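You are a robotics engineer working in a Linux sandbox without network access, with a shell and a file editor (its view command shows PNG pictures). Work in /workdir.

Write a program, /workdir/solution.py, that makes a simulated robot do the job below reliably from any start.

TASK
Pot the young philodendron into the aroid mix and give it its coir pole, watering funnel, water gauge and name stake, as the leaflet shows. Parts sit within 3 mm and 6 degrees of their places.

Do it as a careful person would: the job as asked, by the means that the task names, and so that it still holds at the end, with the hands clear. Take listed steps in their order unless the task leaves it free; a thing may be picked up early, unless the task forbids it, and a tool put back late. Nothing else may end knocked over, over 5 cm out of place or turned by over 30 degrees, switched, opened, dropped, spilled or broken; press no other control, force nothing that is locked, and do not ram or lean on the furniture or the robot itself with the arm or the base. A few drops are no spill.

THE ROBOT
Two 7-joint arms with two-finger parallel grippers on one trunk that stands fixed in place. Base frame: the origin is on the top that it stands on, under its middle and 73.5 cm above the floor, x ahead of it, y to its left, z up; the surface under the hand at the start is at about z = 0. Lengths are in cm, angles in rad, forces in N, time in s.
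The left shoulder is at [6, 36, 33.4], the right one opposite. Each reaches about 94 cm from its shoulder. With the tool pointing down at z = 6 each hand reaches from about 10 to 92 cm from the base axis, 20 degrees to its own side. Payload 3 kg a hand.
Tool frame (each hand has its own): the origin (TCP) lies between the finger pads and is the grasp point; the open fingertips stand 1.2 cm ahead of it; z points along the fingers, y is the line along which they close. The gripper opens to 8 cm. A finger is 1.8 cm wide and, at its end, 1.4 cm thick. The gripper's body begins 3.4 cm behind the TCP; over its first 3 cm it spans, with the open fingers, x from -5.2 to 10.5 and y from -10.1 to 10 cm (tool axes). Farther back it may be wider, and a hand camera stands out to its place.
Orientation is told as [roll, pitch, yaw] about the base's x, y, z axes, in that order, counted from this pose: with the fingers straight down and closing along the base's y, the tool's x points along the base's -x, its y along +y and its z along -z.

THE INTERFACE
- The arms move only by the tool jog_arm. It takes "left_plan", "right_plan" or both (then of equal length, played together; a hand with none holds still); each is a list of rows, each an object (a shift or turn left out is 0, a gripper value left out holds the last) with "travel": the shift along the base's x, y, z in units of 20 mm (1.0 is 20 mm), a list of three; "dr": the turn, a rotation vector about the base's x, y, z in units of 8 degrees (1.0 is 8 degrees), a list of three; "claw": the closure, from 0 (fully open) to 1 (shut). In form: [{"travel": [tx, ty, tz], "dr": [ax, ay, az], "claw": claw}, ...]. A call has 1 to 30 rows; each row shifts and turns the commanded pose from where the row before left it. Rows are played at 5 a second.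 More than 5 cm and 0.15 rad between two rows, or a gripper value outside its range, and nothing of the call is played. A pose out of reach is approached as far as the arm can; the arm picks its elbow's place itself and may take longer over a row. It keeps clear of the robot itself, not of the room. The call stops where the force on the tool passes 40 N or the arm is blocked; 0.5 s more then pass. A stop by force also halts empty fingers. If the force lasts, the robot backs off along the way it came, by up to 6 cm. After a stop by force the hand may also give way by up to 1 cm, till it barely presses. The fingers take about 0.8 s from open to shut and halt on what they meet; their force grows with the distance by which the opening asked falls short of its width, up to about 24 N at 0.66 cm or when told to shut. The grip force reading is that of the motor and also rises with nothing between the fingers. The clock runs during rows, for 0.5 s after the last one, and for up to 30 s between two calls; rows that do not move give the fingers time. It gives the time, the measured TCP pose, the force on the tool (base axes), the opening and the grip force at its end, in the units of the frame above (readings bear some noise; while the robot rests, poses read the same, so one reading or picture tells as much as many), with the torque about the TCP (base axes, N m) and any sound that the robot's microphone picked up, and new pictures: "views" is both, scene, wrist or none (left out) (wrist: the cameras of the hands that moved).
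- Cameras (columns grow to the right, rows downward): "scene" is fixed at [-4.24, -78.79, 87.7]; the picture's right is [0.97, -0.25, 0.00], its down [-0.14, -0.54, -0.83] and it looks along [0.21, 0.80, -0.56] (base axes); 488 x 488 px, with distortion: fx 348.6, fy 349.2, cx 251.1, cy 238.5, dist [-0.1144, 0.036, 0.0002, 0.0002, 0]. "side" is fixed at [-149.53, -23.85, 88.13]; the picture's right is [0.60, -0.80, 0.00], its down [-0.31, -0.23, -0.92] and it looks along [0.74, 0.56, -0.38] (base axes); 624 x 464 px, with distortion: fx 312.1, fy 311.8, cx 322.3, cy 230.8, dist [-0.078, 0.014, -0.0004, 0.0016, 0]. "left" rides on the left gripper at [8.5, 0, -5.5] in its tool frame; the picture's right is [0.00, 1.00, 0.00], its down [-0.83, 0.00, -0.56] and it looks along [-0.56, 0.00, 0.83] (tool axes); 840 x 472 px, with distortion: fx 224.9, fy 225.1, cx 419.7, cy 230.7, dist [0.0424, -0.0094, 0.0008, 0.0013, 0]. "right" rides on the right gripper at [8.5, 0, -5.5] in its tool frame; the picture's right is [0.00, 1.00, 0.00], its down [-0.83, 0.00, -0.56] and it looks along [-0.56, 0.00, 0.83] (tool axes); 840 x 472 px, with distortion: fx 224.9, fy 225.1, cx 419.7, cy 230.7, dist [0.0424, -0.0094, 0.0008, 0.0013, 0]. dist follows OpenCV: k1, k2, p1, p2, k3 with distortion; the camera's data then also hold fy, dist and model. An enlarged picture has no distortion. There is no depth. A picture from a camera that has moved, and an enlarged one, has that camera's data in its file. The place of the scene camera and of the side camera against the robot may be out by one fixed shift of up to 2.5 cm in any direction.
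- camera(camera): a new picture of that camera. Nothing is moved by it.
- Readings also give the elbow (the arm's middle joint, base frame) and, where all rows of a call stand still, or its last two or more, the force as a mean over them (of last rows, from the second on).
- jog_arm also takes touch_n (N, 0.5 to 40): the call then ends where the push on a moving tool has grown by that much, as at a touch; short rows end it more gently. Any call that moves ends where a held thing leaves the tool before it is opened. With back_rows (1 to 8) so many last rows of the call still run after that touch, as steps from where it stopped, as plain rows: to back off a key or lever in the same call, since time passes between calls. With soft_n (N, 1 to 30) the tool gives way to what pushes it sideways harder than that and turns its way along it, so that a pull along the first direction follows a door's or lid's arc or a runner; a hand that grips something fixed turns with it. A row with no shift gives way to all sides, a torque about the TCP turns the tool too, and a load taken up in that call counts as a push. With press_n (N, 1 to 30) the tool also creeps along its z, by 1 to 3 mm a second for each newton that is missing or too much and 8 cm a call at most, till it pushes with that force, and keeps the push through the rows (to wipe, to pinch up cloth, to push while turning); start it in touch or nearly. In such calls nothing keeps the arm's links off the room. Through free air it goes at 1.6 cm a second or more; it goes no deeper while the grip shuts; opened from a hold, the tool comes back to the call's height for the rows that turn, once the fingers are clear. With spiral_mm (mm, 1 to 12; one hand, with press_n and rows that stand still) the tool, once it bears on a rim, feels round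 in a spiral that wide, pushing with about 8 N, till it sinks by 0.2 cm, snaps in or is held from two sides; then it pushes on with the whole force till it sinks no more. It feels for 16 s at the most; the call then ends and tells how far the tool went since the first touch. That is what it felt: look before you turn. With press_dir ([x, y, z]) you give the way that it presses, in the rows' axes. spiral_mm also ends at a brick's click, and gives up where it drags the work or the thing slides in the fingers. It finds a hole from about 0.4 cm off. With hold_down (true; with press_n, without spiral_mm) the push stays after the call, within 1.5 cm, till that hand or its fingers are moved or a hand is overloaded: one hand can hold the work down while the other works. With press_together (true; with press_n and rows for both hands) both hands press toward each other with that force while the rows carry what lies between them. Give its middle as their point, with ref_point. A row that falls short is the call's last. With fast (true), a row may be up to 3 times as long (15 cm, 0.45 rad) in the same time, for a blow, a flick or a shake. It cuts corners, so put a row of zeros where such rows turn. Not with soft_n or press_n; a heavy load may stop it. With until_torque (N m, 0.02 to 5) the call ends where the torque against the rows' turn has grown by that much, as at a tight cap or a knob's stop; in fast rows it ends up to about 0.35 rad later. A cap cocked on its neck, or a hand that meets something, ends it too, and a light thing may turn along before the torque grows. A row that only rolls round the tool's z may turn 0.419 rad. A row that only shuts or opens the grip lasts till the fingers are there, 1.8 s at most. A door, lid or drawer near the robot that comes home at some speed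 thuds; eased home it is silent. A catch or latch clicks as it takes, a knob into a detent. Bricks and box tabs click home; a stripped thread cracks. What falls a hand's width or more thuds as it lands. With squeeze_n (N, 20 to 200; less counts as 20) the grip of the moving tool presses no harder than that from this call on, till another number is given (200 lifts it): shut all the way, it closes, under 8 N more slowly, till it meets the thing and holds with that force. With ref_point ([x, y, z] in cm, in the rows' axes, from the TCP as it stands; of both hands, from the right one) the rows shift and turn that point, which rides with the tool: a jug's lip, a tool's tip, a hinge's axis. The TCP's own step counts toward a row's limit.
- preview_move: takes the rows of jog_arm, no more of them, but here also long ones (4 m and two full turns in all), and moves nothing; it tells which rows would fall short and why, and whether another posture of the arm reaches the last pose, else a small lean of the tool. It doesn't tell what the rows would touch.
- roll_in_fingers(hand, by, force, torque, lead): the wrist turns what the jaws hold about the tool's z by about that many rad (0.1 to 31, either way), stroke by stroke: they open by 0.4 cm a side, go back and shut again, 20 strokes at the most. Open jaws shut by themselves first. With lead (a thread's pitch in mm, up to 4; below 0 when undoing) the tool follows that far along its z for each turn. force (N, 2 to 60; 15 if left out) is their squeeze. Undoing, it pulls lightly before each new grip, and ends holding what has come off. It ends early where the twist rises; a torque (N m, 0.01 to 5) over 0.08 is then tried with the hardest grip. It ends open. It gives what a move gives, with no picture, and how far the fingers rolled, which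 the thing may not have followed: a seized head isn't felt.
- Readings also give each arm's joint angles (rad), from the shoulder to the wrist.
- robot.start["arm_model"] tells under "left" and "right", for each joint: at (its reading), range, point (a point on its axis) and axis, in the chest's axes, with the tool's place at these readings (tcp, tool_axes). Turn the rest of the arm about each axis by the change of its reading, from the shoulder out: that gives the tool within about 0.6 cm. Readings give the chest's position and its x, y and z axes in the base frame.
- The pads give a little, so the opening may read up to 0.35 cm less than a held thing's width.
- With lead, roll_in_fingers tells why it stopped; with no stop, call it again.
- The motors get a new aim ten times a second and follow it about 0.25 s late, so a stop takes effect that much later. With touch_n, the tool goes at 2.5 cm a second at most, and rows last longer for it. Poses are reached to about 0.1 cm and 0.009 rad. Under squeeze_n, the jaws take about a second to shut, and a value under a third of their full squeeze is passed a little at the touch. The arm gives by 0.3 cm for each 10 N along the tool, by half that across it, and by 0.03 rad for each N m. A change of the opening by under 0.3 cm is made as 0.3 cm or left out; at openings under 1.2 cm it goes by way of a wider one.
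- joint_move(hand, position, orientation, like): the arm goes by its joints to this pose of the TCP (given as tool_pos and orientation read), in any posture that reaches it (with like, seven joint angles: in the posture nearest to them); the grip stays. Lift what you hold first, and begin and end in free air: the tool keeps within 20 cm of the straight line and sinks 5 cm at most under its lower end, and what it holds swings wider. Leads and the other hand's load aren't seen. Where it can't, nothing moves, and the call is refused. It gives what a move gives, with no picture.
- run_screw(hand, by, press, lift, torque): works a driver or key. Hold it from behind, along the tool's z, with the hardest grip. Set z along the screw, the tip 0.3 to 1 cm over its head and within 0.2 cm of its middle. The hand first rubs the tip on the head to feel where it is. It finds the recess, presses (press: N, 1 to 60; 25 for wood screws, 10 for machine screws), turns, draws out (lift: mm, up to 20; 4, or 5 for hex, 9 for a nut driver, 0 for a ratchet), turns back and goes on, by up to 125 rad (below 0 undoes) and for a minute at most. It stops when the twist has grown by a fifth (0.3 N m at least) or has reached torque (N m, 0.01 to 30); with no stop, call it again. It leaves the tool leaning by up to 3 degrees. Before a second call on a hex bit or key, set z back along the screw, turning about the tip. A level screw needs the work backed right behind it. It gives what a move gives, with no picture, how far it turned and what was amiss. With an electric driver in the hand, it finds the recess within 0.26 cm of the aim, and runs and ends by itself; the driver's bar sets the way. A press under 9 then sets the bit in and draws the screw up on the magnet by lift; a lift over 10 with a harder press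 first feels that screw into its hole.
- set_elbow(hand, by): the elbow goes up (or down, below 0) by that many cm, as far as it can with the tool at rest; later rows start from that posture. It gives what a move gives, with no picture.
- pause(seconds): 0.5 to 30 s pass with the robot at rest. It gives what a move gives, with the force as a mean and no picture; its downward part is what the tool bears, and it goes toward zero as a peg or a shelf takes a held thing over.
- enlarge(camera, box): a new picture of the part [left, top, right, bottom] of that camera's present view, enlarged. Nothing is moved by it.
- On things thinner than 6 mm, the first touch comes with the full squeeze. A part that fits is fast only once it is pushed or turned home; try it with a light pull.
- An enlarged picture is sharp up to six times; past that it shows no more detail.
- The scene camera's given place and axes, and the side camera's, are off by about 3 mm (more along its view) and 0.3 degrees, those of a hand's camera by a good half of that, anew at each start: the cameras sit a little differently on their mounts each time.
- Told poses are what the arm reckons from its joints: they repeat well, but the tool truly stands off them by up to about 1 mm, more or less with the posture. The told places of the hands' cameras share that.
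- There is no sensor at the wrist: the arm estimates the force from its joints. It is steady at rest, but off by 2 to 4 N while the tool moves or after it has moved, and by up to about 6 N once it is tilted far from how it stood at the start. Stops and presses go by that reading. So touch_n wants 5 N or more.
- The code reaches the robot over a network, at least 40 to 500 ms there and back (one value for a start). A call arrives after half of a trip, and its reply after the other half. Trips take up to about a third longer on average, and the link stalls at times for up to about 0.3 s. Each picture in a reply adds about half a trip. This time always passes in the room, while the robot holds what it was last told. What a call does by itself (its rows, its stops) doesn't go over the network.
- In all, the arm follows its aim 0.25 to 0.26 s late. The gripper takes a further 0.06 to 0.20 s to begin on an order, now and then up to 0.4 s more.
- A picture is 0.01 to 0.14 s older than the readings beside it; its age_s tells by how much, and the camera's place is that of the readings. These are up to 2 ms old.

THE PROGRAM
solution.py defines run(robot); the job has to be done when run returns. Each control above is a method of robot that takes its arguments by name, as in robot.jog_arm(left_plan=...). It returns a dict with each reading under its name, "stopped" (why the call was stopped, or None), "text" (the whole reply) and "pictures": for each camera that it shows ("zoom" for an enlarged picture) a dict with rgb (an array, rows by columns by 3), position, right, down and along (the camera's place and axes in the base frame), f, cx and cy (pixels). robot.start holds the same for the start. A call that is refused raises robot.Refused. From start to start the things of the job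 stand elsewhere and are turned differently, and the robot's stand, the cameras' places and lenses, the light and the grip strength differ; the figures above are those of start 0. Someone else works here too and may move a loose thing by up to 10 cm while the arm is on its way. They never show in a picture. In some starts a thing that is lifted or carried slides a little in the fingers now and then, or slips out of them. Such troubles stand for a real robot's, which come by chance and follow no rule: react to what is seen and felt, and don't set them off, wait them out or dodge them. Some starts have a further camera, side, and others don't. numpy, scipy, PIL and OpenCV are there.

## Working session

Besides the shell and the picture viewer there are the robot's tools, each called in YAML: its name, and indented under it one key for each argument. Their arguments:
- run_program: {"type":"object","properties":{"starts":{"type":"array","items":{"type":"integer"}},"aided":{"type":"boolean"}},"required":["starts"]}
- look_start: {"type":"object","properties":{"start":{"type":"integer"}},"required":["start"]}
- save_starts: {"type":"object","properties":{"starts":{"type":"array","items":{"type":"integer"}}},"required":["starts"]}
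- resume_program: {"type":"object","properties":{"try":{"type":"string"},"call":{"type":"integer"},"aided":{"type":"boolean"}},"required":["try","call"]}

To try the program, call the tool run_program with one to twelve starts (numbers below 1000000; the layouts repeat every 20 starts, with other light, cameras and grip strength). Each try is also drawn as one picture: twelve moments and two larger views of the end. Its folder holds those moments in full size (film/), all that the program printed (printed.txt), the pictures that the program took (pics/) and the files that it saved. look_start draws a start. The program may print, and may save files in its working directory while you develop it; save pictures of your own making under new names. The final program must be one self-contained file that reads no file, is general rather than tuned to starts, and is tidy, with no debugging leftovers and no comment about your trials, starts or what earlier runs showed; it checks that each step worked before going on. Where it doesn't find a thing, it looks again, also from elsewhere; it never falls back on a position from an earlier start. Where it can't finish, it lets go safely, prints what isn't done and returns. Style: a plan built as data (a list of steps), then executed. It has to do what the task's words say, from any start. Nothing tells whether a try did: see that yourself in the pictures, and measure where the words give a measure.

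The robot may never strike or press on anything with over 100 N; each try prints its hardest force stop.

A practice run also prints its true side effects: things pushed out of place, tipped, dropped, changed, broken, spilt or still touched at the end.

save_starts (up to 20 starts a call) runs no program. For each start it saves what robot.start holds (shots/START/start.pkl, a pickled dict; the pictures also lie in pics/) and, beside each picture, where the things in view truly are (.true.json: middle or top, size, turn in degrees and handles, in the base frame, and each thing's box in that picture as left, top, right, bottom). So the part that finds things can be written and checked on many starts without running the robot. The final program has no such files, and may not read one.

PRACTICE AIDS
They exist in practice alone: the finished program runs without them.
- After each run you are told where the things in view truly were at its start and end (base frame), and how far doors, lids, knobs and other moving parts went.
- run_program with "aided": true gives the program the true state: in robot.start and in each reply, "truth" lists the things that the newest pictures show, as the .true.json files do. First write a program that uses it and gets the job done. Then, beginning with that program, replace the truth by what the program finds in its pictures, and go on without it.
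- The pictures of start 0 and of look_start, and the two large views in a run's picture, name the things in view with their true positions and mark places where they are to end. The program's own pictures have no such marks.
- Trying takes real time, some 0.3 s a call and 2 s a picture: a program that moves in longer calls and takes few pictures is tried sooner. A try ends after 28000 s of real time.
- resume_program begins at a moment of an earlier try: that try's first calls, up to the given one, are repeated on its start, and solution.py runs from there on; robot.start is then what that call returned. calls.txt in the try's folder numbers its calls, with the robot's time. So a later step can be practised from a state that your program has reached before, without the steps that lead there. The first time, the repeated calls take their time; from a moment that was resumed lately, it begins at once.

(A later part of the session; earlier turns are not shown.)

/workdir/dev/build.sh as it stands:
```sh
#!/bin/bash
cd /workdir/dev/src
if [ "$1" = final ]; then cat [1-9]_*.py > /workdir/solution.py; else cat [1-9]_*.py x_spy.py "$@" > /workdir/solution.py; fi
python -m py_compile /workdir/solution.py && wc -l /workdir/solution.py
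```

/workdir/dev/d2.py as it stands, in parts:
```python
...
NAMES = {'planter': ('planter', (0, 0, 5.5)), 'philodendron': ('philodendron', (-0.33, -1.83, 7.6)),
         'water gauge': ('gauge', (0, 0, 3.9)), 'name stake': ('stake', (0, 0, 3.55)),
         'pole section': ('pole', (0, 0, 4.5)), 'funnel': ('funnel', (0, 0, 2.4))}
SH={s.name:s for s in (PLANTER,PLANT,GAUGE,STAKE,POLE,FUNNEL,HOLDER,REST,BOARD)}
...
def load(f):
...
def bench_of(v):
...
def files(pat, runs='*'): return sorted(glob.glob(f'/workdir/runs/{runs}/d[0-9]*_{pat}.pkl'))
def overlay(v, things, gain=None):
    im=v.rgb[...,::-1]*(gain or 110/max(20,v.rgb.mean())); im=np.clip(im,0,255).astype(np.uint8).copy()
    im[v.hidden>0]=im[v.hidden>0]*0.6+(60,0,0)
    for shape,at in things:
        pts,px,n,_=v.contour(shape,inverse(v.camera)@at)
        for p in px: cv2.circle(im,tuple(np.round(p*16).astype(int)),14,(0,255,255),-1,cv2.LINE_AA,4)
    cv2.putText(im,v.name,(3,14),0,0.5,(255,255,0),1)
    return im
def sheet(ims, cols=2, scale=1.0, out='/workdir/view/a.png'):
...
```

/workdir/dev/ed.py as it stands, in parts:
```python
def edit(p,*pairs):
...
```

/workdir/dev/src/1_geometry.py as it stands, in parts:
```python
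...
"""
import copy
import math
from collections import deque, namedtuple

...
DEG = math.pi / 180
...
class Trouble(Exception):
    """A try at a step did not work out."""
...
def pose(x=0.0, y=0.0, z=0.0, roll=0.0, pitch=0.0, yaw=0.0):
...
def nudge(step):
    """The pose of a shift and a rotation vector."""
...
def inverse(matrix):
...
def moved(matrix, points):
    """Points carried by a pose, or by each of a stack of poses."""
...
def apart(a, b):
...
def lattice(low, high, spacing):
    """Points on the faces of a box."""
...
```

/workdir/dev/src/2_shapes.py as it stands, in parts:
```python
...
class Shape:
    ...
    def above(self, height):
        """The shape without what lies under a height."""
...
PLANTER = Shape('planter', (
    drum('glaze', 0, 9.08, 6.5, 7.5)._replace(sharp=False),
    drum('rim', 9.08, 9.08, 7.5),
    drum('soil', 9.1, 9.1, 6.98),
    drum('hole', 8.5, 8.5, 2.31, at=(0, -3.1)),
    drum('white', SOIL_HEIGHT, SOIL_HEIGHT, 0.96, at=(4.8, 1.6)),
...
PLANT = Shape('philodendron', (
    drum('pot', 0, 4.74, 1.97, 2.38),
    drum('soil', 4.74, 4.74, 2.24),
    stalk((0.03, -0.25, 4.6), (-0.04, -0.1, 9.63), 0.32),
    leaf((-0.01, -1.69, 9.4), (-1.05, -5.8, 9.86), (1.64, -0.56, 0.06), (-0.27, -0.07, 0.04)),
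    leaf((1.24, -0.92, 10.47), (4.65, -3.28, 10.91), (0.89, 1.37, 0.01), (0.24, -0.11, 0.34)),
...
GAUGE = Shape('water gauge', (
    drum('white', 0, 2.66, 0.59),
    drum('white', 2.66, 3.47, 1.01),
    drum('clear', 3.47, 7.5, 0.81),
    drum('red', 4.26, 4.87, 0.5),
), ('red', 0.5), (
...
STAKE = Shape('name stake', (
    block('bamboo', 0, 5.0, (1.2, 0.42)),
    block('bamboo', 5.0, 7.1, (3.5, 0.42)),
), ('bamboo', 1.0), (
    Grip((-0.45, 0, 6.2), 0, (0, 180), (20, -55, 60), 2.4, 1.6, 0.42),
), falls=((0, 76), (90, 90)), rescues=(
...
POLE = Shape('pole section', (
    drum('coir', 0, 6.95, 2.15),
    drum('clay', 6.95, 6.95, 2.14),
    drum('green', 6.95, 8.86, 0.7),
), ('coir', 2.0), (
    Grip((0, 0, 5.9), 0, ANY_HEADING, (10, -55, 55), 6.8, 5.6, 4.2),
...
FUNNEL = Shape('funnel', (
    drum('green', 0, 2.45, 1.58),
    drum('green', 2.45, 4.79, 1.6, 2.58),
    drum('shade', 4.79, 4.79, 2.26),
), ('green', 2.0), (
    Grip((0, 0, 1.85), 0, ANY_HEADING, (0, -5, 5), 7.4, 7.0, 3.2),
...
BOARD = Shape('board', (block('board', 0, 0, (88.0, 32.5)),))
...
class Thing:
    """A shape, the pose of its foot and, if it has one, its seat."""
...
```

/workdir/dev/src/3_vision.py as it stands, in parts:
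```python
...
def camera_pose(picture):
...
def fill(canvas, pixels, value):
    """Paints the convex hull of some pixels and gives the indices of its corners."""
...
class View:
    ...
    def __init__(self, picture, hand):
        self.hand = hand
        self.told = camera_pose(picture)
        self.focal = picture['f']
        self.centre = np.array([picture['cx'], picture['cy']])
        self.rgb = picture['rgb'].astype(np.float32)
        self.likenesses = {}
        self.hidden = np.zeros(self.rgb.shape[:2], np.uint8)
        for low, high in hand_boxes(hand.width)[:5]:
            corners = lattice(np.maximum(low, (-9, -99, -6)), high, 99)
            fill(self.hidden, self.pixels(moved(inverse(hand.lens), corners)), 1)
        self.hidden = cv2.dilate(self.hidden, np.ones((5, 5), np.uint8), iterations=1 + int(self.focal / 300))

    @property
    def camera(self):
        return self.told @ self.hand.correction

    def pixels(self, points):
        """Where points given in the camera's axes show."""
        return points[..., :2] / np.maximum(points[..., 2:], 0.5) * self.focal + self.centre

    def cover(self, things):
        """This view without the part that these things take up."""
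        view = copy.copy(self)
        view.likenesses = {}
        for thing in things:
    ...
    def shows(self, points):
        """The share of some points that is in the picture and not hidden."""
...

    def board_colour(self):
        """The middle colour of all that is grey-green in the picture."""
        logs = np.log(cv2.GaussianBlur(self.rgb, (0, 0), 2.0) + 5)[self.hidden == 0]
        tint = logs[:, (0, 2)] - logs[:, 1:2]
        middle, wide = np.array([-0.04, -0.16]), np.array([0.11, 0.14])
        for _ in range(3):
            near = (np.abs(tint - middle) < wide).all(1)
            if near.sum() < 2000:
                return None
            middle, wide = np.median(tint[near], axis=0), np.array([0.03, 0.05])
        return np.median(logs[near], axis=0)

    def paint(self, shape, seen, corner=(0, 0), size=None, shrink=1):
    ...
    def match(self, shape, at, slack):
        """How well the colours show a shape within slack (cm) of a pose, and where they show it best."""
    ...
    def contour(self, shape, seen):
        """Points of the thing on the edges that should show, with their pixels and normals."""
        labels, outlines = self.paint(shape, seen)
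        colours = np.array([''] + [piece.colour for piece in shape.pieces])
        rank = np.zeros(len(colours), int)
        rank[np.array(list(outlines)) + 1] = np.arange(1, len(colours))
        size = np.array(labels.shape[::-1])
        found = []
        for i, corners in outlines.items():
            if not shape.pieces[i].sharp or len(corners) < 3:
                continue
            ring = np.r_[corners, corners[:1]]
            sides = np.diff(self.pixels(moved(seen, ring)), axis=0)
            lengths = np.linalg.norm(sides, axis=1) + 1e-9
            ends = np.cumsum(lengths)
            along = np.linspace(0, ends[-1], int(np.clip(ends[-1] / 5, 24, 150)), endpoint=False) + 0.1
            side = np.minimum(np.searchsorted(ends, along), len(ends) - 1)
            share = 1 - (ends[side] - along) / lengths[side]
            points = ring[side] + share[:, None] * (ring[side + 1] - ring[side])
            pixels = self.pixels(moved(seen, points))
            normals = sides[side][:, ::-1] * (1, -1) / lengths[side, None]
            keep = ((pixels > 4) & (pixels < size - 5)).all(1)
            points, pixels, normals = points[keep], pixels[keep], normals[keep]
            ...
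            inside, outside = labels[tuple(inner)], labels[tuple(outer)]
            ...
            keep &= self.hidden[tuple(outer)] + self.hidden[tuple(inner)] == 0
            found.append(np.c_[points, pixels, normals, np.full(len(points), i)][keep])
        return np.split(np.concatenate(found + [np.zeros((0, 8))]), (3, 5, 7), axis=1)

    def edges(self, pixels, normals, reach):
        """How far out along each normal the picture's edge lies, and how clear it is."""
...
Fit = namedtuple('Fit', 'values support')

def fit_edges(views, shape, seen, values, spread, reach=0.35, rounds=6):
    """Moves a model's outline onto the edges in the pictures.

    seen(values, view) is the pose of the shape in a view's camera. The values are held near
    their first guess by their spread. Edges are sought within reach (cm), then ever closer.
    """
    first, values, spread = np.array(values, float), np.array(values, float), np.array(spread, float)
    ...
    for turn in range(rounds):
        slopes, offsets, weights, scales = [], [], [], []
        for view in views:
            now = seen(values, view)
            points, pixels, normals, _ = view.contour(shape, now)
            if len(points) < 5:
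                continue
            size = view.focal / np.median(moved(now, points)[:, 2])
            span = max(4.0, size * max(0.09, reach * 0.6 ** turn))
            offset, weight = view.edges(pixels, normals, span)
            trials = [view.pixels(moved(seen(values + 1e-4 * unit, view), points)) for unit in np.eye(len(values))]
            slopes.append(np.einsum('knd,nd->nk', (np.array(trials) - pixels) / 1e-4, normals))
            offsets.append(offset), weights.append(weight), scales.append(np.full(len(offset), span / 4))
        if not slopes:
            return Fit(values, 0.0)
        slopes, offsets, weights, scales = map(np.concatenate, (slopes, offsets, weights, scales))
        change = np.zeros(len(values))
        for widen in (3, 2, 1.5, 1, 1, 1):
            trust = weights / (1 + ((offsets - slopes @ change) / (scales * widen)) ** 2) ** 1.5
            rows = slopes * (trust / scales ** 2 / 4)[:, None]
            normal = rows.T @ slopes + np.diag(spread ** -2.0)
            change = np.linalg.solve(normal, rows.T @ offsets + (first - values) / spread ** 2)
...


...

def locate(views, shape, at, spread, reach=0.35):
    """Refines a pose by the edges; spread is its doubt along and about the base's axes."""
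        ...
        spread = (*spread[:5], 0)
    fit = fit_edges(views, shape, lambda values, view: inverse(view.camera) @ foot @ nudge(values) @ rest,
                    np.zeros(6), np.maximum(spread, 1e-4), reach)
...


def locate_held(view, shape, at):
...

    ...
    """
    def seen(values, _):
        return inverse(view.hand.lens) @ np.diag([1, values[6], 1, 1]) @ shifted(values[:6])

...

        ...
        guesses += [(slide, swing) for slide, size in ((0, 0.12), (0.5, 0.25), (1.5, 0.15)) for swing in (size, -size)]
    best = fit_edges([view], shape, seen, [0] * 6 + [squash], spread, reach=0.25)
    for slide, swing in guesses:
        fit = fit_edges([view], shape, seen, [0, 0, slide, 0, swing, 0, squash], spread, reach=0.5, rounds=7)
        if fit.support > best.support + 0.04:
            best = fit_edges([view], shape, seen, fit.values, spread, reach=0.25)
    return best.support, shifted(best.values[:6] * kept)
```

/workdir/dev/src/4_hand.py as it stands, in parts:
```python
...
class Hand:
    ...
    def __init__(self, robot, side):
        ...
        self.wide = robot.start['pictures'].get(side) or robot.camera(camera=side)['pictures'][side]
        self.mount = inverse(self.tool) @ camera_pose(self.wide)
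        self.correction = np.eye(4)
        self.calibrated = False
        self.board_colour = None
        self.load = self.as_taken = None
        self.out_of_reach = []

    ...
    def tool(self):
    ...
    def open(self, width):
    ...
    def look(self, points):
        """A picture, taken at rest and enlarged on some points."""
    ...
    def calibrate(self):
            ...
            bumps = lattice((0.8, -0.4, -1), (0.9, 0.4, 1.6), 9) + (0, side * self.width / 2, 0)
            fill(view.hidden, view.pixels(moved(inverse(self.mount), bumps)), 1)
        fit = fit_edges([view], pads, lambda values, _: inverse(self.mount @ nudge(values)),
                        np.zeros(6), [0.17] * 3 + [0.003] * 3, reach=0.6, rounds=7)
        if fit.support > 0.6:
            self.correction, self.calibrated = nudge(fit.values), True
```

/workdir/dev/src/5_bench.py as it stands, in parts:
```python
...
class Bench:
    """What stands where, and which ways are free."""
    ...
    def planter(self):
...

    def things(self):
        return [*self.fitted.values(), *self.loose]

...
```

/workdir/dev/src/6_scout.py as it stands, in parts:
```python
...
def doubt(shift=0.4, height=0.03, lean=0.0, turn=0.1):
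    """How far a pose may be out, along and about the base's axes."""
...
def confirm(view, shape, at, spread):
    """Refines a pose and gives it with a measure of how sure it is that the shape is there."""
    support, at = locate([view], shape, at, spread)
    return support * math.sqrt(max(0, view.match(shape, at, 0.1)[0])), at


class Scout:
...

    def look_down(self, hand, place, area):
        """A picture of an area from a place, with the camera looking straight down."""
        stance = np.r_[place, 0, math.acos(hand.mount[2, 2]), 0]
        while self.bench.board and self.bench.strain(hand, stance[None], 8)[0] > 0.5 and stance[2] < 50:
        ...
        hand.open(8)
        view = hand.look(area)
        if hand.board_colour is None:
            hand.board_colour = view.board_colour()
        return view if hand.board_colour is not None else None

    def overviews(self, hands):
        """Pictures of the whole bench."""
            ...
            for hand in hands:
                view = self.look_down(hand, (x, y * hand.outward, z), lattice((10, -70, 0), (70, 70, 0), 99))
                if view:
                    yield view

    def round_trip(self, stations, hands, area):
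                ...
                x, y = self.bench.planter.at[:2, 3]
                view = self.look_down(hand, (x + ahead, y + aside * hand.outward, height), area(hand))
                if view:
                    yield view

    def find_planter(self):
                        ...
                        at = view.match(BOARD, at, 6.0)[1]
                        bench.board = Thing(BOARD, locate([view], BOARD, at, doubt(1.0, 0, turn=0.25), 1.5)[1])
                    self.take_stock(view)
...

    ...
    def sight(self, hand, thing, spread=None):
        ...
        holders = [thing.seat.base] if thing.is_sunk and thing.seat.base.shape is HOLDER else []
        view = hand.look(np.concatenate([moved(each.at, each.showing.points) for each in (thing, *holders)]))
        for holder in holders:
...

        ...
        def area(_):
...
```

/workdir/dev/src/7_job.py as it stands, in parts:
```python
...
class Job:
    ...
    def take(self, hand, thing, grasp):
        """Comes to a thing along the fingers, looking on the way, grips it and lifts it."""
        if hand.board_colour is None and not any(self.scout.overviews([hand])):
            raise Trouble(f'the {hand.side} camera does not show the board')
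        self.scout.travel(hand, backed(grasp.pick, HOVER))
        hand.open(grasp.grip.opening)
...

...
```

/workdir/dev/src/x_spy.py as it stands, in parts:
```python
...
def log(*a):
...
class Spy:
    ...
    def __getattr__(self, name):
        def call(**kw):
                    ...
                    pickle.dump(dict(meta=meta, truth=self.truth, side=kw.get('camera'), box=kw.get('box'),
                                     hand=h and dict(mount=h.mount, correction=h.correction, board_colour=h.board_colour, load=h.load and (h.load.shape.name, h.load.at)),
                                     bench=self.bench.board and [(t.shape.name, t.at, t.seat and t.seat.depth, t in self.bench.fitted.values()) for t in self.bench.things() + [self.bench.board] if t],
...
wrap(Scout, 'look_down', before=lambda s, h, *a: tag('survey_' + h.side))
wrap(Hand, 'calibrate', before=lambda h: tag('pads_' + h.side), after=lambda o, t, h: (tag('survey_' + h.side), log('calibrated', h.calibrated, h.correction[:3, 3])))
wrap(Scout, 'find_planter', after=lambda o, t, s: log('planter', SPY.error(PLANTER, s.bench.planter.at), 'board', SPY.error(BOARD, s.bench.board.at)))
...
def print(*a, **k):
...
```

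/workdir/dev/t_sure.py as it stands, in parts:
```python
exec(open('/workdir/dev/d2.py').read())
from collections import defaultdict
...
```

```bash
cd /workdir; cat dev/ed.py; python - <<'EOF'
exec(open('dev/ed.py').read())
edit('3_vision.py',
("""        self.told = camera_pose(picture)
""","""        self.camera = hand.tool @ hand.lens
"""),
("""    @property
    def camera(self):
        return self.told @ self.hand.correction

""",""))
edit('4_hand.py',
("""        self.mount = inverse(self.tool) @ camera_pose(self.wide)
        self.correction = np.eye(4)
""","""        self.lens = inverse(self.tool) @ camera_pose(self.wide)
"""),
("""    @property
    def lens(self):
        return self.mount @ self.correction

""",""),
("""            fill(view.hidden, view.pixels(moved(inverse(self.mount), bumps)), 1)
        fit = fit_edges([view], pads, lambda values, _: inverse(self.mount @ nudge(values)),
                        np.zeros(6), [0.17] * 3 + [0.003] * 3, reach=0.6, rounds=7)
        if fit.support > 0.6:
            self.correction, self.calibrated = nudge(fit.values), True
""","""            fill(view.hidden, view.pixels(moved(inverse(self.lens), bumps)), 1)
        fits = [fit_edges(view, pads, lambda values: inverse(self.lens @ nudge(values)), (*guess, 0, 0, 0),
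                          [0.2] * 3 + [0.003] * 3, reach=0.4) for guess in itertools.product((0, -0.35, 0.35), repeat=3)]
        best = max(fits, key=lambda fit: fit.support)
        if best.support > 0.72:
            self.lens, self.calibrated = self.lens @ nudge(best.values), True
"""))
edit('1_geometry.py',("import copy\n","import copy\nimport itertools\n"))
edit('6_scout.py',("hand.mount[2, 2]","hand.lens[2, 2]"),("locate([view], shape","locate(view, shape"),("locate([view], BOARD","locate(view, BOARD"))
edit('3_vision.py',
('''def fit_edges(views, shape, seen, values, spread, reach=0.35, rounds=6):
    """Moves a model's outline onto the edges in the pictures.

    seen(values, view) is the pose of the shape in a view's camera. The values are held near
    their first guess by their spread. Edges are sought within reach (cm), then ever closer.
    """''','''def fit_edges(view, shape, seen, values, spread, reach=0.35, rounds=6):
    """Moves a model's outline onto the edges in a picture.

    seen(values) is the pose of the shape in the camera's axes. The values are held near their
    first guess by their spread. Edges are sought within reach (cm), then ever closer.
    """'''),
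('''        slopes, offsets, weights, scales = [], [], [], []
        for view in views:
            now = seen(values, view)
            points, pixels, normals, _ = view.contour(shape, now)
            if len(points) < 5:
                continue
            size = view.focal / np.median(moved(now, points)[:, 2])
            span = max(4.0, size * max(0.09, reach * 0.6 ** turn))
            offset, weight = view.edges(pixels, normals, span)
            trials = [view.pixels(moved(seen(values + 1e-4 * unit, view), points)) for unit in np.eye(len(values))]
            slopes.append(np.einsum('knd,nd->nk', (np.array(trials) - pixels) / 1e-4, normals))
            offsets.append(offset), weights.append(weight), scales.append(np.full(len(offset), span / 4))
        if not slopes:
            return Fit(values, 0.0)
        slopes, offsets, weights, scales = map(np.concatenate, (slopes, offsets, weights, scales))
        change = np.zeros(len(values))
        for widen in (3, 2, 1.5, 1, 1, 1):
            trust = weights / (1 + ((offsets - slopes @ change) / (scales * widen)) ** 2) ** 1.5
            rows = slopes * (trust / scales ** 2 / 4)[:, None]
''','''        points, pixels, normals = view.contour(shape, seen(values))
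        if len(points) < 5:
            return Fit(values, 0.0)
        scale = view.focal / np.median(moved(seen(values), points)[:, 2])
        span = max(4.0, scale * max(0.09, reach * 0.6 ** turn))
        offsets, weights = view.edges(pixels, normals, span)
        trials = [view.pixels(moved(seen(values + 1e-4 * unit), points)) for unit in np.eye(len(values))]
        slopes = np.einsum('knd,nd->nk', (np.array(trials) - pixels) / 1e-4, normals)
        change = np.zeros(len(values))
        for widen in (3, 2, 1.5, 1, 1, 1):
            trust = weights / (1 + (4 * (offsets - slopes @ change) / (span * widen)) ** 2) ** 1.5
            rows = slopes * (4 * trust / span ** 2)[:, None]
'''),
("""            found.append(np.c_[points, pixels, normals, np.full(len(points), i)][keep])
        return np.split(np.concatenate(found + [np.zeros((0, 8))]), (3, 5, 7), axis=1)""",
"""            found.append(np.c_[points, pixels, normals][keep])
        return np.split(np.concatenate(found + [np.zeros((0, 7))]), (3, 5), axis=1)"""),
("def locate(views, shape","def locate(view, shape"),
("fit_edges(views, shape, lambda values, view: inverse","fit_edges(view, shape, lambda values: inverse"),
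("    def seen(values, _):","    def seen(values):"),
("best = fit_edges([view], shape, seen, [0] * 6","best = fit_edges(view, shape, seen, [0] * 6"),
("fit = fit_edges([view], shape, seen, [0, 0, slide","fit = fit_edges(view, shape, seen, [0, 0, slide"),
("best = fit_edges([view], shape, seen, fit.values","best = fit_edges(view, shape, seen, fit.values"),
)
edit('x_spy.py',("dict(mount=h.mount, correction=h.correction, ","dict(mount=h.lens, correction=np.eye(4), "),("h.correction[:3, 3]","h.lens[:3, 3]"))
s=open('dev/d2.py').read().replace("pts,px,n,_=v.contour","pts,px,n=v.contour"); open('dev/d2.py','w').write(s)
EOF
dev/build.sh; cat dev/t_sure.py; grep -n "SIGHT\|PRINT" runs/022_start10/log.txt | sed -n 20,50p | cut -c1-150
```

```text
def edit(p,*pairs):
    p='/workdir/dev/src/'+p; s=open(p).read()
    for a,b in pairs:
        assert s.count(a)==1,(p,a,s.count(a)); s=s.replace(a,b)
    open(p,'w').write(s)
1587 /workdir/solution.py
exec(open('/workdir/dev/d2.py').read())
from collections import defaultdict
R=defaultdict(list); rng=np.random.default_rng(int(sys.argv[1]))
def trial(v,shape,at,spread):
    best=(0,0,0,at)
    for g in (at,v.match(shape,at,1.2)[1]):
        su,a=locate([v],shape,g,spread); m=v.match(shape,a,.1)[0]
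        if su*m>best[0]: best=(su*m,su,m,a)
    return best
for S,key in ((PLANTER,'planter'),(PLANT,'philodendron'),(GAUGE,'gauge'),(STAKE,'stake'),(POLE,'pole'),(FUNNEL,'funnel'))[int(sys.argv[1])::2]:
    F=files(f'sight_{key}','0[12][09]_*')+files(f'base_{key}','0[12][09]_*')
    for f in [F[i] for i in rng.permutation(len(F))[:45]]:
        v=load(f); b=bench_of(v); k,c=NAMES[S.name]
        T=[t for t in v.truth if k in t['name'] and t['tilt']<4]
        if not T: continue
        A=[pose(*t['centre'],yaw=t['yaw']*DEG*(not S.is_round))@pose(*(-np.array(c))) for t in T]
        px=lambda a: np.linalg.norm(v.pixels(moved(inverse(v.camera)@a,S.middle[None]))[0]-(420,236))
        at=min(A,key=px)
        if px(at)>250: continue
        seated=at[2,3]>5; shape=S.above(2.15) if S is STAKE and not seated else S.above(2.9) if seated and not S.is_hollow else S
        cov=[Thing(SH[v.hand.load[0]],v.hand.tool@v.hand.load[1])] if v.hand.load else []
        if S is PLANTER: cov+=[t for t in b.fitted.values() if t.seat]
        v=v.cover(cov); sp=doubt(S)
        r=trial(v,shape,at,sp); R[key,'true'].append(r[:3])
        for _ in range(2):
            t=rng.uniform(0,6.3); d=rng.uniform(4,8); g=pose(d*math.cos(t),d*math.sin(t))@at
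            r=trial(v,shape,g,sp)
            if apart(r[3],at)>1 and v.shows(moved(r[3],shape.points))>.3: R[key,'false'].append(r[:3])
for k in sorted(R):
    x=np.array(R[k]); print(k,len(x),'prod/support/match',np.percentile(x,[0,5,50] if k[1]=='true' else [50,90,100],axis=0).T.round(2).tolist())
271:[153 p31] SIGHT pole True [ 39.82 -11.66   0.88] err [ 0.02  0.04 -0.02] tilt 0.0/0 
275:[156 p32] SIGHT pole True [ 39.84 -11.68   0.86] err [ 0.04  0.02 -0.04] tilt 0.0/0 
286:[166 p34] SIGHT planter False [29.92  3.44  0.88] err [-0.08 -0.06 -0.02] tilt 0.0/0 yaw -90.2/-90.0 
287:[166 p34] PRINT first pole section: the planter is not where it was
307:[186 p36] SIGHT planter False [29.92  3.44  0.88] err [-0.08 -0.06 -0.02] tilt 0.0/0 yaw -90.2/-90.0 
334:[198 p38] SIGHT planter True [29.81  3.5   0.88] err [-0.19  0.   -0.02] tilt 0.0/0 yaw -92.3/-90.0 
337:[198 p38] SIGHT pole False [33.21  3.37  9.88] err [ 8.41 13.57  8.98] tilt 0.0/0 misfit 0.00
345:[205 p39] SIGHT planter False [29.81  3.5   0.88] err [-0.19  0.   -0.02] tilt 0.0/0 yaw -92.3/-90.0 
372:[216 p41] SIGHT planter True [29.79  3.48  0.88] err [-0.21 -0.02 -0.02] tilt 0.0/0 yaw -91.0/-90.0 
375:[216 p41] SIGHT pole False [33.19  3.42  9.88] err [ 8.39 13.62  8.98] tilt 0.0/0 misfit 0.00
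382:[222 p42] SIGHT planter False [29.79  3.48  0.88] err [-0.21 -0.02 -0.02] tilt 0.0/0 yaw -91.0/-90.0 
408:[233 p44] SIGHT planter True [29.8   3.53  0.88] err [-0.2   0.03 -0.02] tilt 0.0/0 yaw -90.1/-90.0 
411:[233 p44] SIGHT pole False [33.2   3.53  9.88] err [ 8.4  13.73  8.98] tilt 0.0/0 misfit 0.00
436:[244 p46] SIGHT pole True [ 43.6  -29.84   0.91] err [-0.    0.06  0.01] tilt 0.0/0 
440:[247 p47] SIGHT pole True [ 43.6  -29.86   0.9 ] err [-0.    0.04 -0.  ] tilt 0.0/0 
444:[250 p48] SIGHT pole True [ 43.58 -29.85   0.87] err [-0.02  0.05 -0.03] tilt 0.0/0 
455:[260 p50] SIGHT planter False [29.8   3.53  0.88] err [-0.2   0.03 -0.02] tilt 0.0/0 yaw -90.1/-90.0 
456:[260 p50] PRINT first pole section: the planter is not where it was
475:[279 p52] SIGHT planter False [29.8   3.53  0.88] err [-0.2   0.03 -0.02] tilt 0.0/0 yaw -90.1/-90.0 
501:[290 p54] SIGHT planter True [29.8   3.52  0.88] err [-0.2   0.02 -0.02] tilt 0.0/0 yaw -90.3/-90.0 
504:[290 p54] SIGHT pole False [33.2   3.51  9.88] err [ 8.4  13.71  8.98] tilt 0.0/0 misfit 0.00
512:[297 p55] SIGHT planter False [29.8   3.52  0.88] err [-0.2   0.02 -0.02] tilt 0.0/0 yaw -90.3/-90.0 
538:[308 p57] SIGHT planter True [29.8   3.48  0.88] err [-0.2  -0.02 -0.02] tilt 0.0/0 yaw -91.1/-90.0 
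541:[308 p57] SIGHT pole False [33.2   3.41  9.88] err [ 8.4  13.61  8.98] tilt 0.0/0 misfit 0.00
549:[315 p58] SIGHT planter False [29.8   3.48  0.88] err [-0.2  -0.02 -0.02] tilt 0.0/0 yaw -91.1/-90.0 
575:[326 p60] SIGHT planter True [29.84  3.53  0.87] err [-0.16  0.03 -0.03] tilt 0.0/0 yaw -90.1/-90.0 
578:[326 p60] SIGHT pole False [33.24  3.53  9.87] err [ 8.44 13.73  8.97] tilt 0.0/0 misfit 0.00
603:[337 p62] SIGHT pole True [ 39.86 -11.65   0.89] err [ 0.06  0.05 -0.01] tilt 0.0/0 
607:[340 p63] SIGHT pole True [ 39.82 -11.64   0.88] err [ 0.02  0.06 -0.02] tilt 0.0/0 
611:[343 p64] SIGHT pole True [ 39.83 -11.64   0.86] err [ 0.03  0.06 -0.04] tilt 0.0/0 
622:[353 p66] SIGHT planter False [29.84  3.53  0.87] err [-0.16  0.03 -0.03] tilt 0.0/0 yaw -90.1/-90.0 
```

```bash
cd /workdir; cat > dev/t_rec.py <<'EOF'
exec(open('/workdir/dev/d2.py').read())
def planter_view(v):
    b=bench_of(v)
    cov=[Thing(SH[v.hand.load[0]],v.hand.tool@v.hand.load[1])] if v.hand.load else []
    cov+=[t for t in b.fitted.values() if t.seat]
    return v.cover(cov), b
if __name__=='__main__':
    ims=[]
    for n in ('034','036','038','039'):
        v=load(glob.glob(f'/workdir/runs/022_start10/d{n}_*.pkl')[0]); v,b=planter_view(v)
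        su,at=locate(v,PLANTER,b.planter.at,doubt(turn=.03)); print(v.name,su,v.match(PLANTER,at,.1)[0],v.shows(moved(at,PLANTER.points)), v.hand.board_colour)
        ims.append(overlay(v,[(PLANTER,at)]))
    sheet(ims)
EOF
python dev/t_rec.py
```

```text
022_start10/d034_base_planter 0.7777975493603232 0.02435282995900148 0.28537735849056606 [4.82 4.81 4.71]
022_start10/d036_survey_right 0.8164236941730232 0.020091214786482937 0.32075471698113206 [4.82 4.81 4.71]
022_start10/d038_survey_left 0.7682829063571313 0.3501469718268928 0.3561320754716981 [4.78 4.79 4.56]
022_start10/d039_survey_right 0.7712955830178194 0.032772928536984235 0.3915094339622642 [4.82 4.81 4.71]
```

View /workdir/view/a.png

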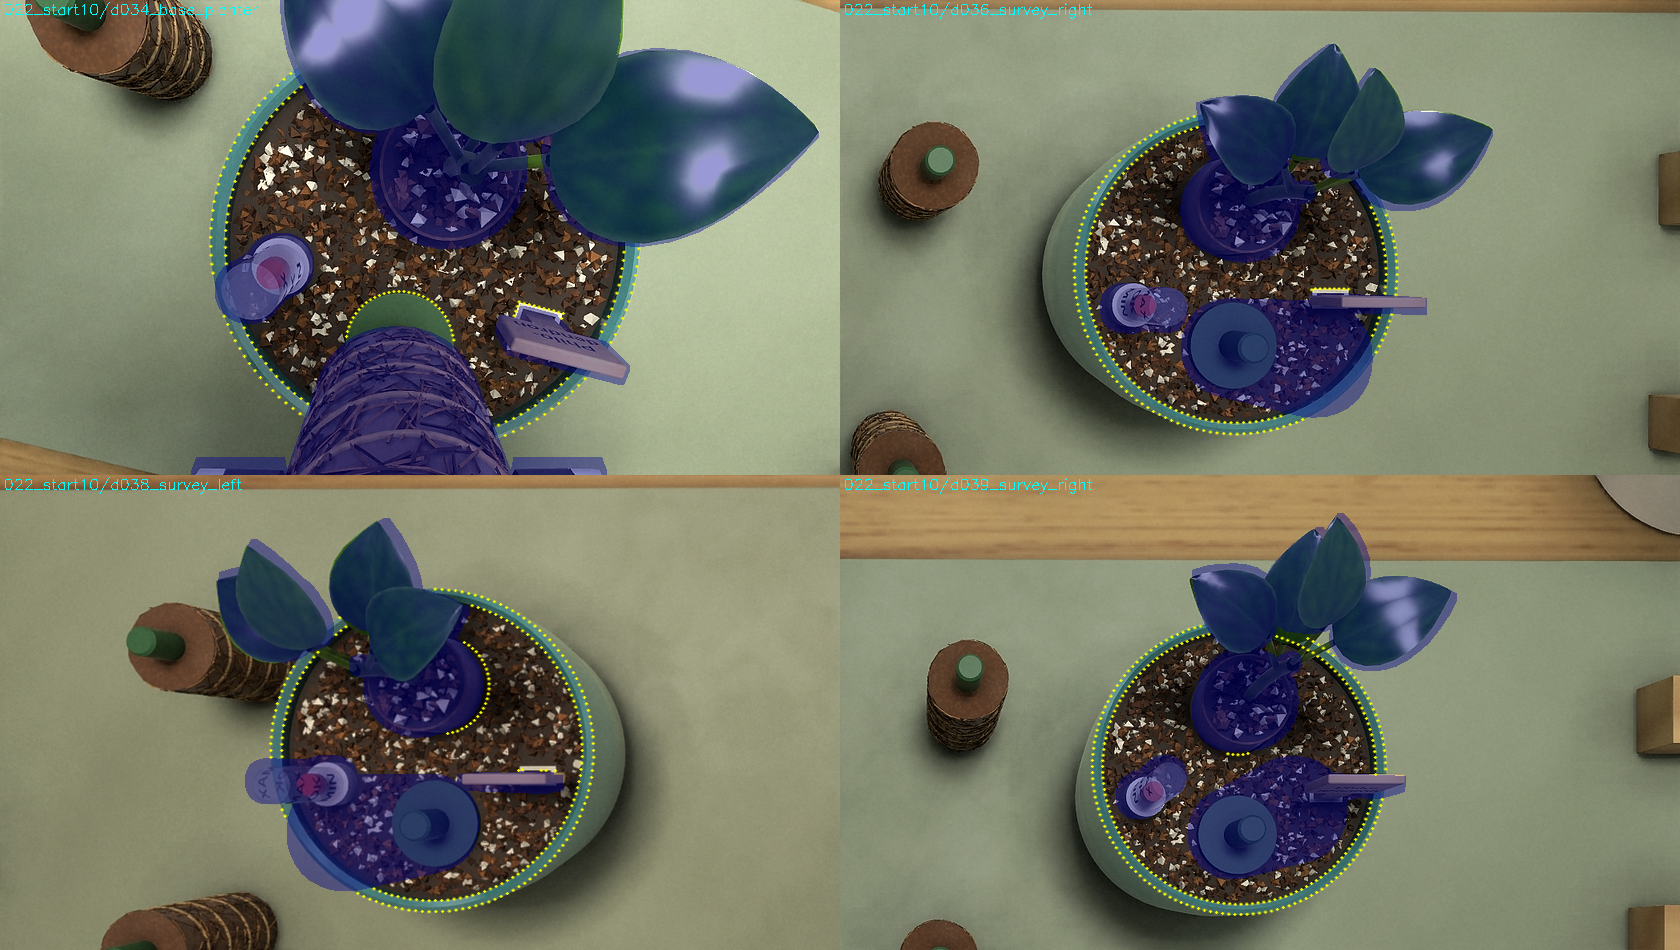

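```bash
cd /workdir; cat > dev/t_sure2.py <<'EOF'
exec(open('/workdir/dev/d2.py').read())
from collections import defaultdict
R=defaultdict(list); rng=np.random.default_rng(int(sys.argv[1]))
def colour(v, outline, least):
    within=np.zeros_like(v.hidden); fill(within, v.pixels(moved(inverse(v.camera), outline)), 1)
    logs = np.log(cv2.GaussianBlur(v.rgb, (0, 0), 2.0) + 5)[within > v.hidden][::4]
    tint = logs[:, (0, 2)] - logs[:, 1:2]
    middle, wide = np.array([-0.04, -0.16]), np.array([0.11, 0.14])
    for _ in range(3):
        near = (np.abs(tint - middle) < wide).all(1)
        if near.sum() < least: return None
        middle, wide = np.median(tint[near], axis=0), np.array([0.03, 0.05])
    return np.median(logs[near], axis=0)
def grid(b,v):
    P=moved(b.board.at,np.mgrid[-44:44.1:2,-16:16.1:2,:1].reshape(3,-1).T)
    return P[moved(inverse(v.camera),P)[:,2]>3]
def trial(v,shape,at,spread):
    best=(0,0,0,at)
    for g in (at,v.match(shape,at,1.2)[1]):
        su,a=locate(v,shape,g,spread); m=v.match(shape,a,.1)[0]; c=su*math.sqrt(max(m,0))
        if c>best[0]: best=(c,su,m,a)
    return best
FIRST={}
def first(run,side):
    if (run,side) not in FIRST:
        F=files('survey_'+side,run); v=load(F[0]); w=load(files('sight_*',run)[0])
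        FIRST[run,side]=colour(v,grid(bench_of(w),v),2000)
    return FIRST[run,side]
for S,key in ((PLANTER,'planter'),(PLANT,'philodendron'),(GAUGE,'gauge'),(STAKE,'stake'),(POLE,'pole'),(FUNNEL,'funnel'))[int(sys.argv[1])::2]:
    F=sum((files(f'{t}_{key}',r) for t in ('sight','base') for r in ('019_*','02*')),[])
    F=[f for f in F if not ('start11' in f and pickle.load(open(f,'rb'))['side']=='right')]
    for f in [F[i] for i in rng.permutation(len(F))[:70]]:
        v=load(f); b=bench_of(v); k,c=NAMES[S.name]
        T=[t for t in v.truth if k in t['name'] and t['tilt']<4]
        if not T: continue
        A=[pose(*t['centre'],yaw=t['yaw']*DEG*(not S.is_round))@pose(*(-np.array(c))) for t in T]
        px=lambda a: np.linalg.norm(v.pixels(moved(inverse(v.camera)@a,S.middle[None]))[0]-(420,236))
        at=min(A,key=px)
        if px(at)>250: continue
        seated=at[2,3]>5; shape=S.above(2.15) if S is STAKE and not seated else S.above(2.9) if seated and not S.is_hollow else S
        cov=[Thing(SH[v.hand.load[0]],v.hand.tool@v.hand.load[1])] if v.hand.load else []
        if S is PLANTER: cov+=[t for t in b.fitted.values() if t.seat]
        c1=first(f.split('/')[-2],v.hand.side); c2=colour(v.cover([b.planter]),grid(b,v),8000)
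        R[key,'local found'].append([c2 is not None]*3)
        G=[]
        for _ in range(2):
            t=rng.uniform(0,6.3); d=rng.uniform(4,8); G.append(pose(d*math.cos(t),d*math.sin(t))@at)
        for name,col in (('first',c1),('local',c1 if c2 is None else c2)):
            v.hand.board_colour=col; w=v.cover(cov); sp=doubt()
            r=trial(w,shape,at,sp); R[key,name,'true'].append(r[:3])
            if r[0]<.25: print(name,v.name,np.array(r[:3]),c1,c2)
            for g in G:
                r=trial(w,shape,g,sp)
                if apart(r[3],at)>1 and w.shows(moved(r[3],shape.points))>.3: R[key,name,'false'].append(r[:3])
for k in sorted(R):
    x=np.array(R[k],float); print(k,len(x),'sure/support/match',np.percentile(x,[0,5,50] if k[-1]!='false' else [50,90,100],axis=0).T.round(2).tolist())
EOF
(python dev/t_sure2.py 0 > /tmp/a0 2>&1 & python dev/t_sure2.py 1 > /tmp/a1 2>&1; wait); cat /tmp/a0 /tmp/a1
```

```text
('gauge', 'first', 'false') 24 sure/support/match [[0.01, 0.07, 0.09], [0.08, 0.19, 0.24], [0.02, 0.15, 0.18]]
('gauge', 'first', 'true') 70 sure/support/match [[0.35, 0.4, 0.59], [0.54, 0.58, 0.7], [0.38, 0.41, 0.7]]
('gauge', 'local', 'false') 22 sure/support/match [[0.02, 0.09, 0.1], [0.08, 0.23, 0.27], [0.04, 0.17, 0.18]]
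('gauge', 'local', 'true') 70 sure/support/match [[0.3, 0.43, 0.59], [0.54, 0.58, 0.7], [0.28, 0.46, 0.72]]
('gauge', 'local found') 70 sure/support/match [[1.0, 1.0, 1.0], [1.0, 1.0, 1.0], [1.0, 1.0, 1.0]]
('planter', 'first', 'false') 128 sure/support/match [[0.04, 0.05, 0.08], [0.16, 0.22, 0.26], [0.05, 0.08, 0.14]]
('planter', 'first', 'true') 70 sure/support/match [[0.25, 0.34, 0.52], [0.71, 0.74, 0.83], [0.12, 0.16, 0.39]]
('planter', 'local', 'false') 129 sure/support/match [[0.04, 0.05, 0.08], [0.16, 0.22, 0.26], [0.05, 0.08, 0.14]]
('planter', 'local', 'true') 70 sure/support/match [[0.26, 0.34, 0.52], [0.71, 0.74, 0.83], [0.13, 0.16, 0.39]]
('planter', 'local found') 70 sure/support/match [[1.0, 1.0, 1.0], [1.0, 1.0, 1.0], [1.0, 1.0, 1.0]]
('pole', 'first', 'false') 36 sure/support/match [[0.02, 0.05, 0.08], [0.11, 0.17, 0.27], [0.06, 0.11, 0.19]]
('pole', 'first', 'true') 70 sure/support/match [[0.3, 0.41, 0.45], [0.49, 0.52, 0.57], [0.37, 0.54, 0.66]]
('pole', 'local', 'false') 33 sure/support/match [[0.02, 0.05, 0.08], [0.12, 0.2, 0.26], [0.04, 0.1, 0.18]]
('pole', 'local', 'true') 70 sure/support/match [[0.31, 0.41, 0.47], [0.49, 0.52, 0.57], [0.39, 0.56, 0.69]]
('pole', 'local found') 70 sure/support/match [[1.0, 1.0, 1.0], [1.0, 1.0, 1.0], [1.0, 1.0, 1.0]]
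Traceback (most recent call last):
  File "/workdir/dev/t_sure2.py", line 43, in <module>
    c1=first(f.split('/')[-2],v.hand.side); c2=colour(v.cover([b.planter]),grid(b,v),8000)
  File "/workdir/dev/t_sure2.py", line 26, in first
    F=files('survey_'+side,run); v=load(F[0]); w=load(files('sight_*',run)[0])
                                        ~^^^
IndexError: list index out of range
```

```bash
cd /workdir; sed -i "s/        F=files('survey_'+side,run); v=load(F\[0\])/        F=files('survey_'+side,run) or files('survey_*',run); v=load(F[0])/" dev/t_sure2.py; python dev/t_sure2.py 1
```

```text
('funnel', 'first', 'false') 47 sure/support/match [[0.01, 0.03, 0.05], [0.03, 0.11, 0.14], [0.03, 0.12, 0.2]]
('funnel', 'first', 'true') 44 sure/support/match [[0.45, 0.46, 0.74], [0.65, 0.7, 0.8], [0.3, 0.42, 0.83]]
('funnel', 'local', 'false') 47 sure/support/match [[0.01, 0.03, 0.05], [0.05, 0.11, 0.17], [0.04, 0.13, 0.16]]
('funnel', 'local', 'true') 44 sure/support/match [[0.5, 0.54, 0.73], [0.65, 0.7, 0.8], [0.54, 0.55, 0.81]]
('funnel', 'local found') 44 sure/support/match [[0.0, 1.0, 1.0], [0.0, 1.0, 1.0], [0.0, 1.0, 1.0]]
('philodendron', 'first', 'false') 106 sure/support/match [[0.02, 0.05, 0.06], [0.07, 0.13, 0.16], [0.05, 0.16, 0.23]]
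('philodendron', 'first', 'true') 59 sure/support/match [[0.32, 0.36, 0.43], [0.46, 0.47, 0.54], [0.51, 0.54, 0.61]]
('philodendron', 'local', 'false') 106 sure/support/match [[0.02, 0.05, 0.07], [0.07, 0.13, 0.16], [0.05, 0.16, 0.23]]
('philodendron', 'local', 'true') 59 sure/support/match [[0.33, 0.36, 0.43], [0.46, 0.47, 0.54], [0.52, 0.54, 0.64]]
('philodendron', 'local found') 59 sure/support/match [[1.0, 1.0, 1.0], [1.0, 1.0, 1.0], [1.0, 1.0, 1.0]]
('stake', 'first', 'false') 17 sure/support/match [[0.0, 0.08, 0.11], [0.01, 0.39, 0.46], [0.04, 0.05, 0.06]]
('stake', 'first', 'true') 58 sure/support/match [[0.27, 0.32, 0.42], [0.35, 0.42, 0.53], [0.28, 0.41, 0.65]]
('stake', 'local', 'false') 16 sure/support/match [[0.0, 0.09, 0.12], [0.01, 0.4, 0.46], [0.05, 0.06, 0.07]]
('stake', 'local', 'true') 58 sure/support/match [[0.26, 0.34, 0.43], [0.35, 0.41, 0.53], [0.43, 0.55, 0.65]]
('stake', 'local found') 58 sure/support/match [[0.0, 0.0, 1.0], [0.0, 0.0, 1.0], [0.0, 0.0, 1.0]]
```

```bash
cd /workdir; python - <<'EOF'
exec(open('dev/ed.py').read())
edit('3_vision.py',
('''    def board_colour(self):
        """The middle colour of all that is grey-green in the picture."""
        logs = np.log(cv2.GaussianBlur(self.rgb, (0, 0), 2.0) + 5)[self.hidden == 0]
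        tint = logs[:, (0, 2)] - logs[:, 1:2]
        middle, wide = np.array([-0.04, -0.16]), np.array([0.11, 0.14])
        for _ in range(3):
            near = (np.abs(tint - middle) < wide).all(1)
            if near.sum() < 2000:
                return None
            middle, wide = np.median(tint[near], axis=0), np.array([0.03, 0.05])
        return np.median(logs[near], axis=0)
''','''    def learn_board_colour(self, top):
        """Takes the middle of what is grey-green among some points as the board's colour, if enough of it shows."""
        top = moved(inverse(self.camera), top)
        within = np.zeros_like(self.hidden)
        if (top[:, 2] > 3).any():
            fill(within, self.pixels(top[top[:, 2] > 3]), 1)
        logs = np.log(cv2.GaussianBlur(self.rgb, (0, 0), 2.0) + 5)[within > self.hidden][::4]
        tint = logs[:, (0, 2)] - logs[:, 1:2]
        middle, wide = np.array([-0.04, -0.16]), np.array([0.11, 0.14])
        for _ in range(3):
            near = (np.abs(tint - middle) < wide).all(1)
            if near.sum() < 6000:
                return
            middle, wide = np.median(tint[near], axis=0), np.array([0.03, 0.05])
        self.hand.board_colour = np.median(logs[near], axis=0)
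'''))
edit('4_hand.py',("        self.board_colour = None\n","        self.board_colour = np.log((120, 125, 105))\n"))
edit('5_bench.py',('''    def things(self):
''','''    def top(self):
        """Points all over the board or, till that is found, over the top in front of the robot."""
        return moved(self.board.at if self.board else pose(33), lattice(BOARD.points[0], BOARD.points[-1], 2.0))

    def things(self):
'''))
edit('6_scout.py',
('''    def look_down(self''','''    def look(self, hand, points):
        view = hand.look(points)
        view.cover(self.bench.fitted.values()).learn_board_colour(self.bench.top())
        return view

    def look_down(self'''),
('''        view = hand.look(area)
        if hand.board_colour is None:
            hand.board_colour = view.board_colour()
        return view if hand.board_colour is not None else None
''','''        return self.look(hand, area)
'''),
('''                view = self.look_down(hand, (x, y * hand.outward, z), lattice((10, -70, 0), (70, 70, 0), 99))
                if view:
                    yield view
''','''                yield self.look_down(hand, (x, y * hand.outward, z), lattice((10, -70, 0), (70, 70, 0), 99))
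'''),
('''                view = self.look_down(hand, (x + ahead, y + aside * hand.outward, height), area(hand))
                if view:
                    yield view
''','''                yield self.look_down(hand, (x + ahead, y + aside * hand.outward, height), area(hand))
'''),
("        view = hand.look(np.concatenate([moved(each.at","        view = self.look(hand, np.concatenate([moved(each.at"))
edit('7_job.py',
('''        if hand.board_colour is None and not any(self.scout.overviews([hand])):
            raise Trouble(f'the {hand.side} camera does not show the board')
''','''        if not hand.calibrated and not any(hand.calibrated for _ in self.scout.overviews([hand])):
            print(f'The {hand.side} camera is used as it is said to sit.')
'''))
EOF
grep -n "lattice(BOARD" dev/src/*.py; python - <<'EOF'
exec(open('/workdir/dev/d2.py').read())
print(Bench().top().shape, Bench().top().min(0), Bench().top().max(0))
L=pickle.load(open('/workdir/dev/layouts.pkl','rb')); print(type(L)); 
for k in list(L)[:20]:
    T=L[k] if isinstance(L,dict) else k
    print([ (t['name'],t['centre']) for t in (T.values() if isinstance(T,dict) else T) if 'board' in t['name'] or 'planter' in t['name']])
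EOF
dev/build.sh
```

```text
dev/src/5_bench.py:58:        return moved(self.board.at if self.board else pose(33), lattice(BOARD.points[0], BOARD.points[-1], 2.0))
(1620, 3) [-11.   -16.25   0.  ] [77.   16.25  0.  ]
<class 'dict'>
[('glazed planter', [35.0, 3.5, 6.4]), ('work board', [36.2, 3.5, 1.8])]
[('glazed planter', [35.0, -11.5, 6.4]), ('work board', [36.2, -11.5, 1.8])]
[('glazed planter', [35.0, -1.5, 6.4]), ('work board', [36.2, -1.5, 1.8])]
[('glazed planter', [30.0, 3.5, 6.4])]
[('glazed planter', [35.0, -1.5, 6.4]), ('work board', [36.2, -1.5, 1.8])]
[('glazed planter', [29.9, 3.5, 6.4]), ('work board', [31.2, 3.5, 1.8])]
[('glazed planter', [35.0, 3.5, 6.4]), ('work board', [36.2, 3.5, 1.8])]
[]
[('glazed planter', [35.0, -6.5, 6.4]), ('work board', [36.2, -6.5, 1.8])]
[('glazed planter', [30.0, 3.5, 6.4]), ('work board', [31.2, 3.5, 1.8])]
[('glazed planter', [30.0, 3.5, 6.4]), ('work board', [31.2, 3.5, 1.8])]
[('glazed planter', [29.9, 3.5, 6.4]), ('work board', [31.2, 3.5, 1.8])]
[('glazed planter', [30.0, 3.5, 6.4])]
[('glazed planter', [35.0, -1.5, 6.4]), ('work board', [36.2, -1.5, 1.8])]
[('glazed planter', [35.0, -6.5, 6.4]), ('work board', [36.2, -6.5, 1.8])]
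[('glazed planter', [29.9, 3.5, 6.4])]
[('glazed planter', [35.0, 8.5, 6.4]), ('work board', [36.2, 8.5, 1.8])]
[]
[('glazed planter', [30.0, 3.5, 6.4])]
[('glazed planter', [35.0, -1.5, 6.4]), ('work board', [36.2, -1.5, 1.8])]
1593 /workdir/solution.py
```

```bash
cd /workdir; python - <<'EOF'
exec(open('dev/ed.py').read())
edit('5_bench.py',("""        return moved(self.board.at if self.board else pose(33), lattice(BOARD.points[0], BOARD.points[-1], 2.0))
""","""        at = self.board.at if self.board else pose(33, yaw=90 * DEG)
        return moved(at, lattice(BOARD.points[0], BOARD.points[-1], 2.0))
"""))
EOF
dev/build.sh
```

```text
1594 /workdir/solution.py
```

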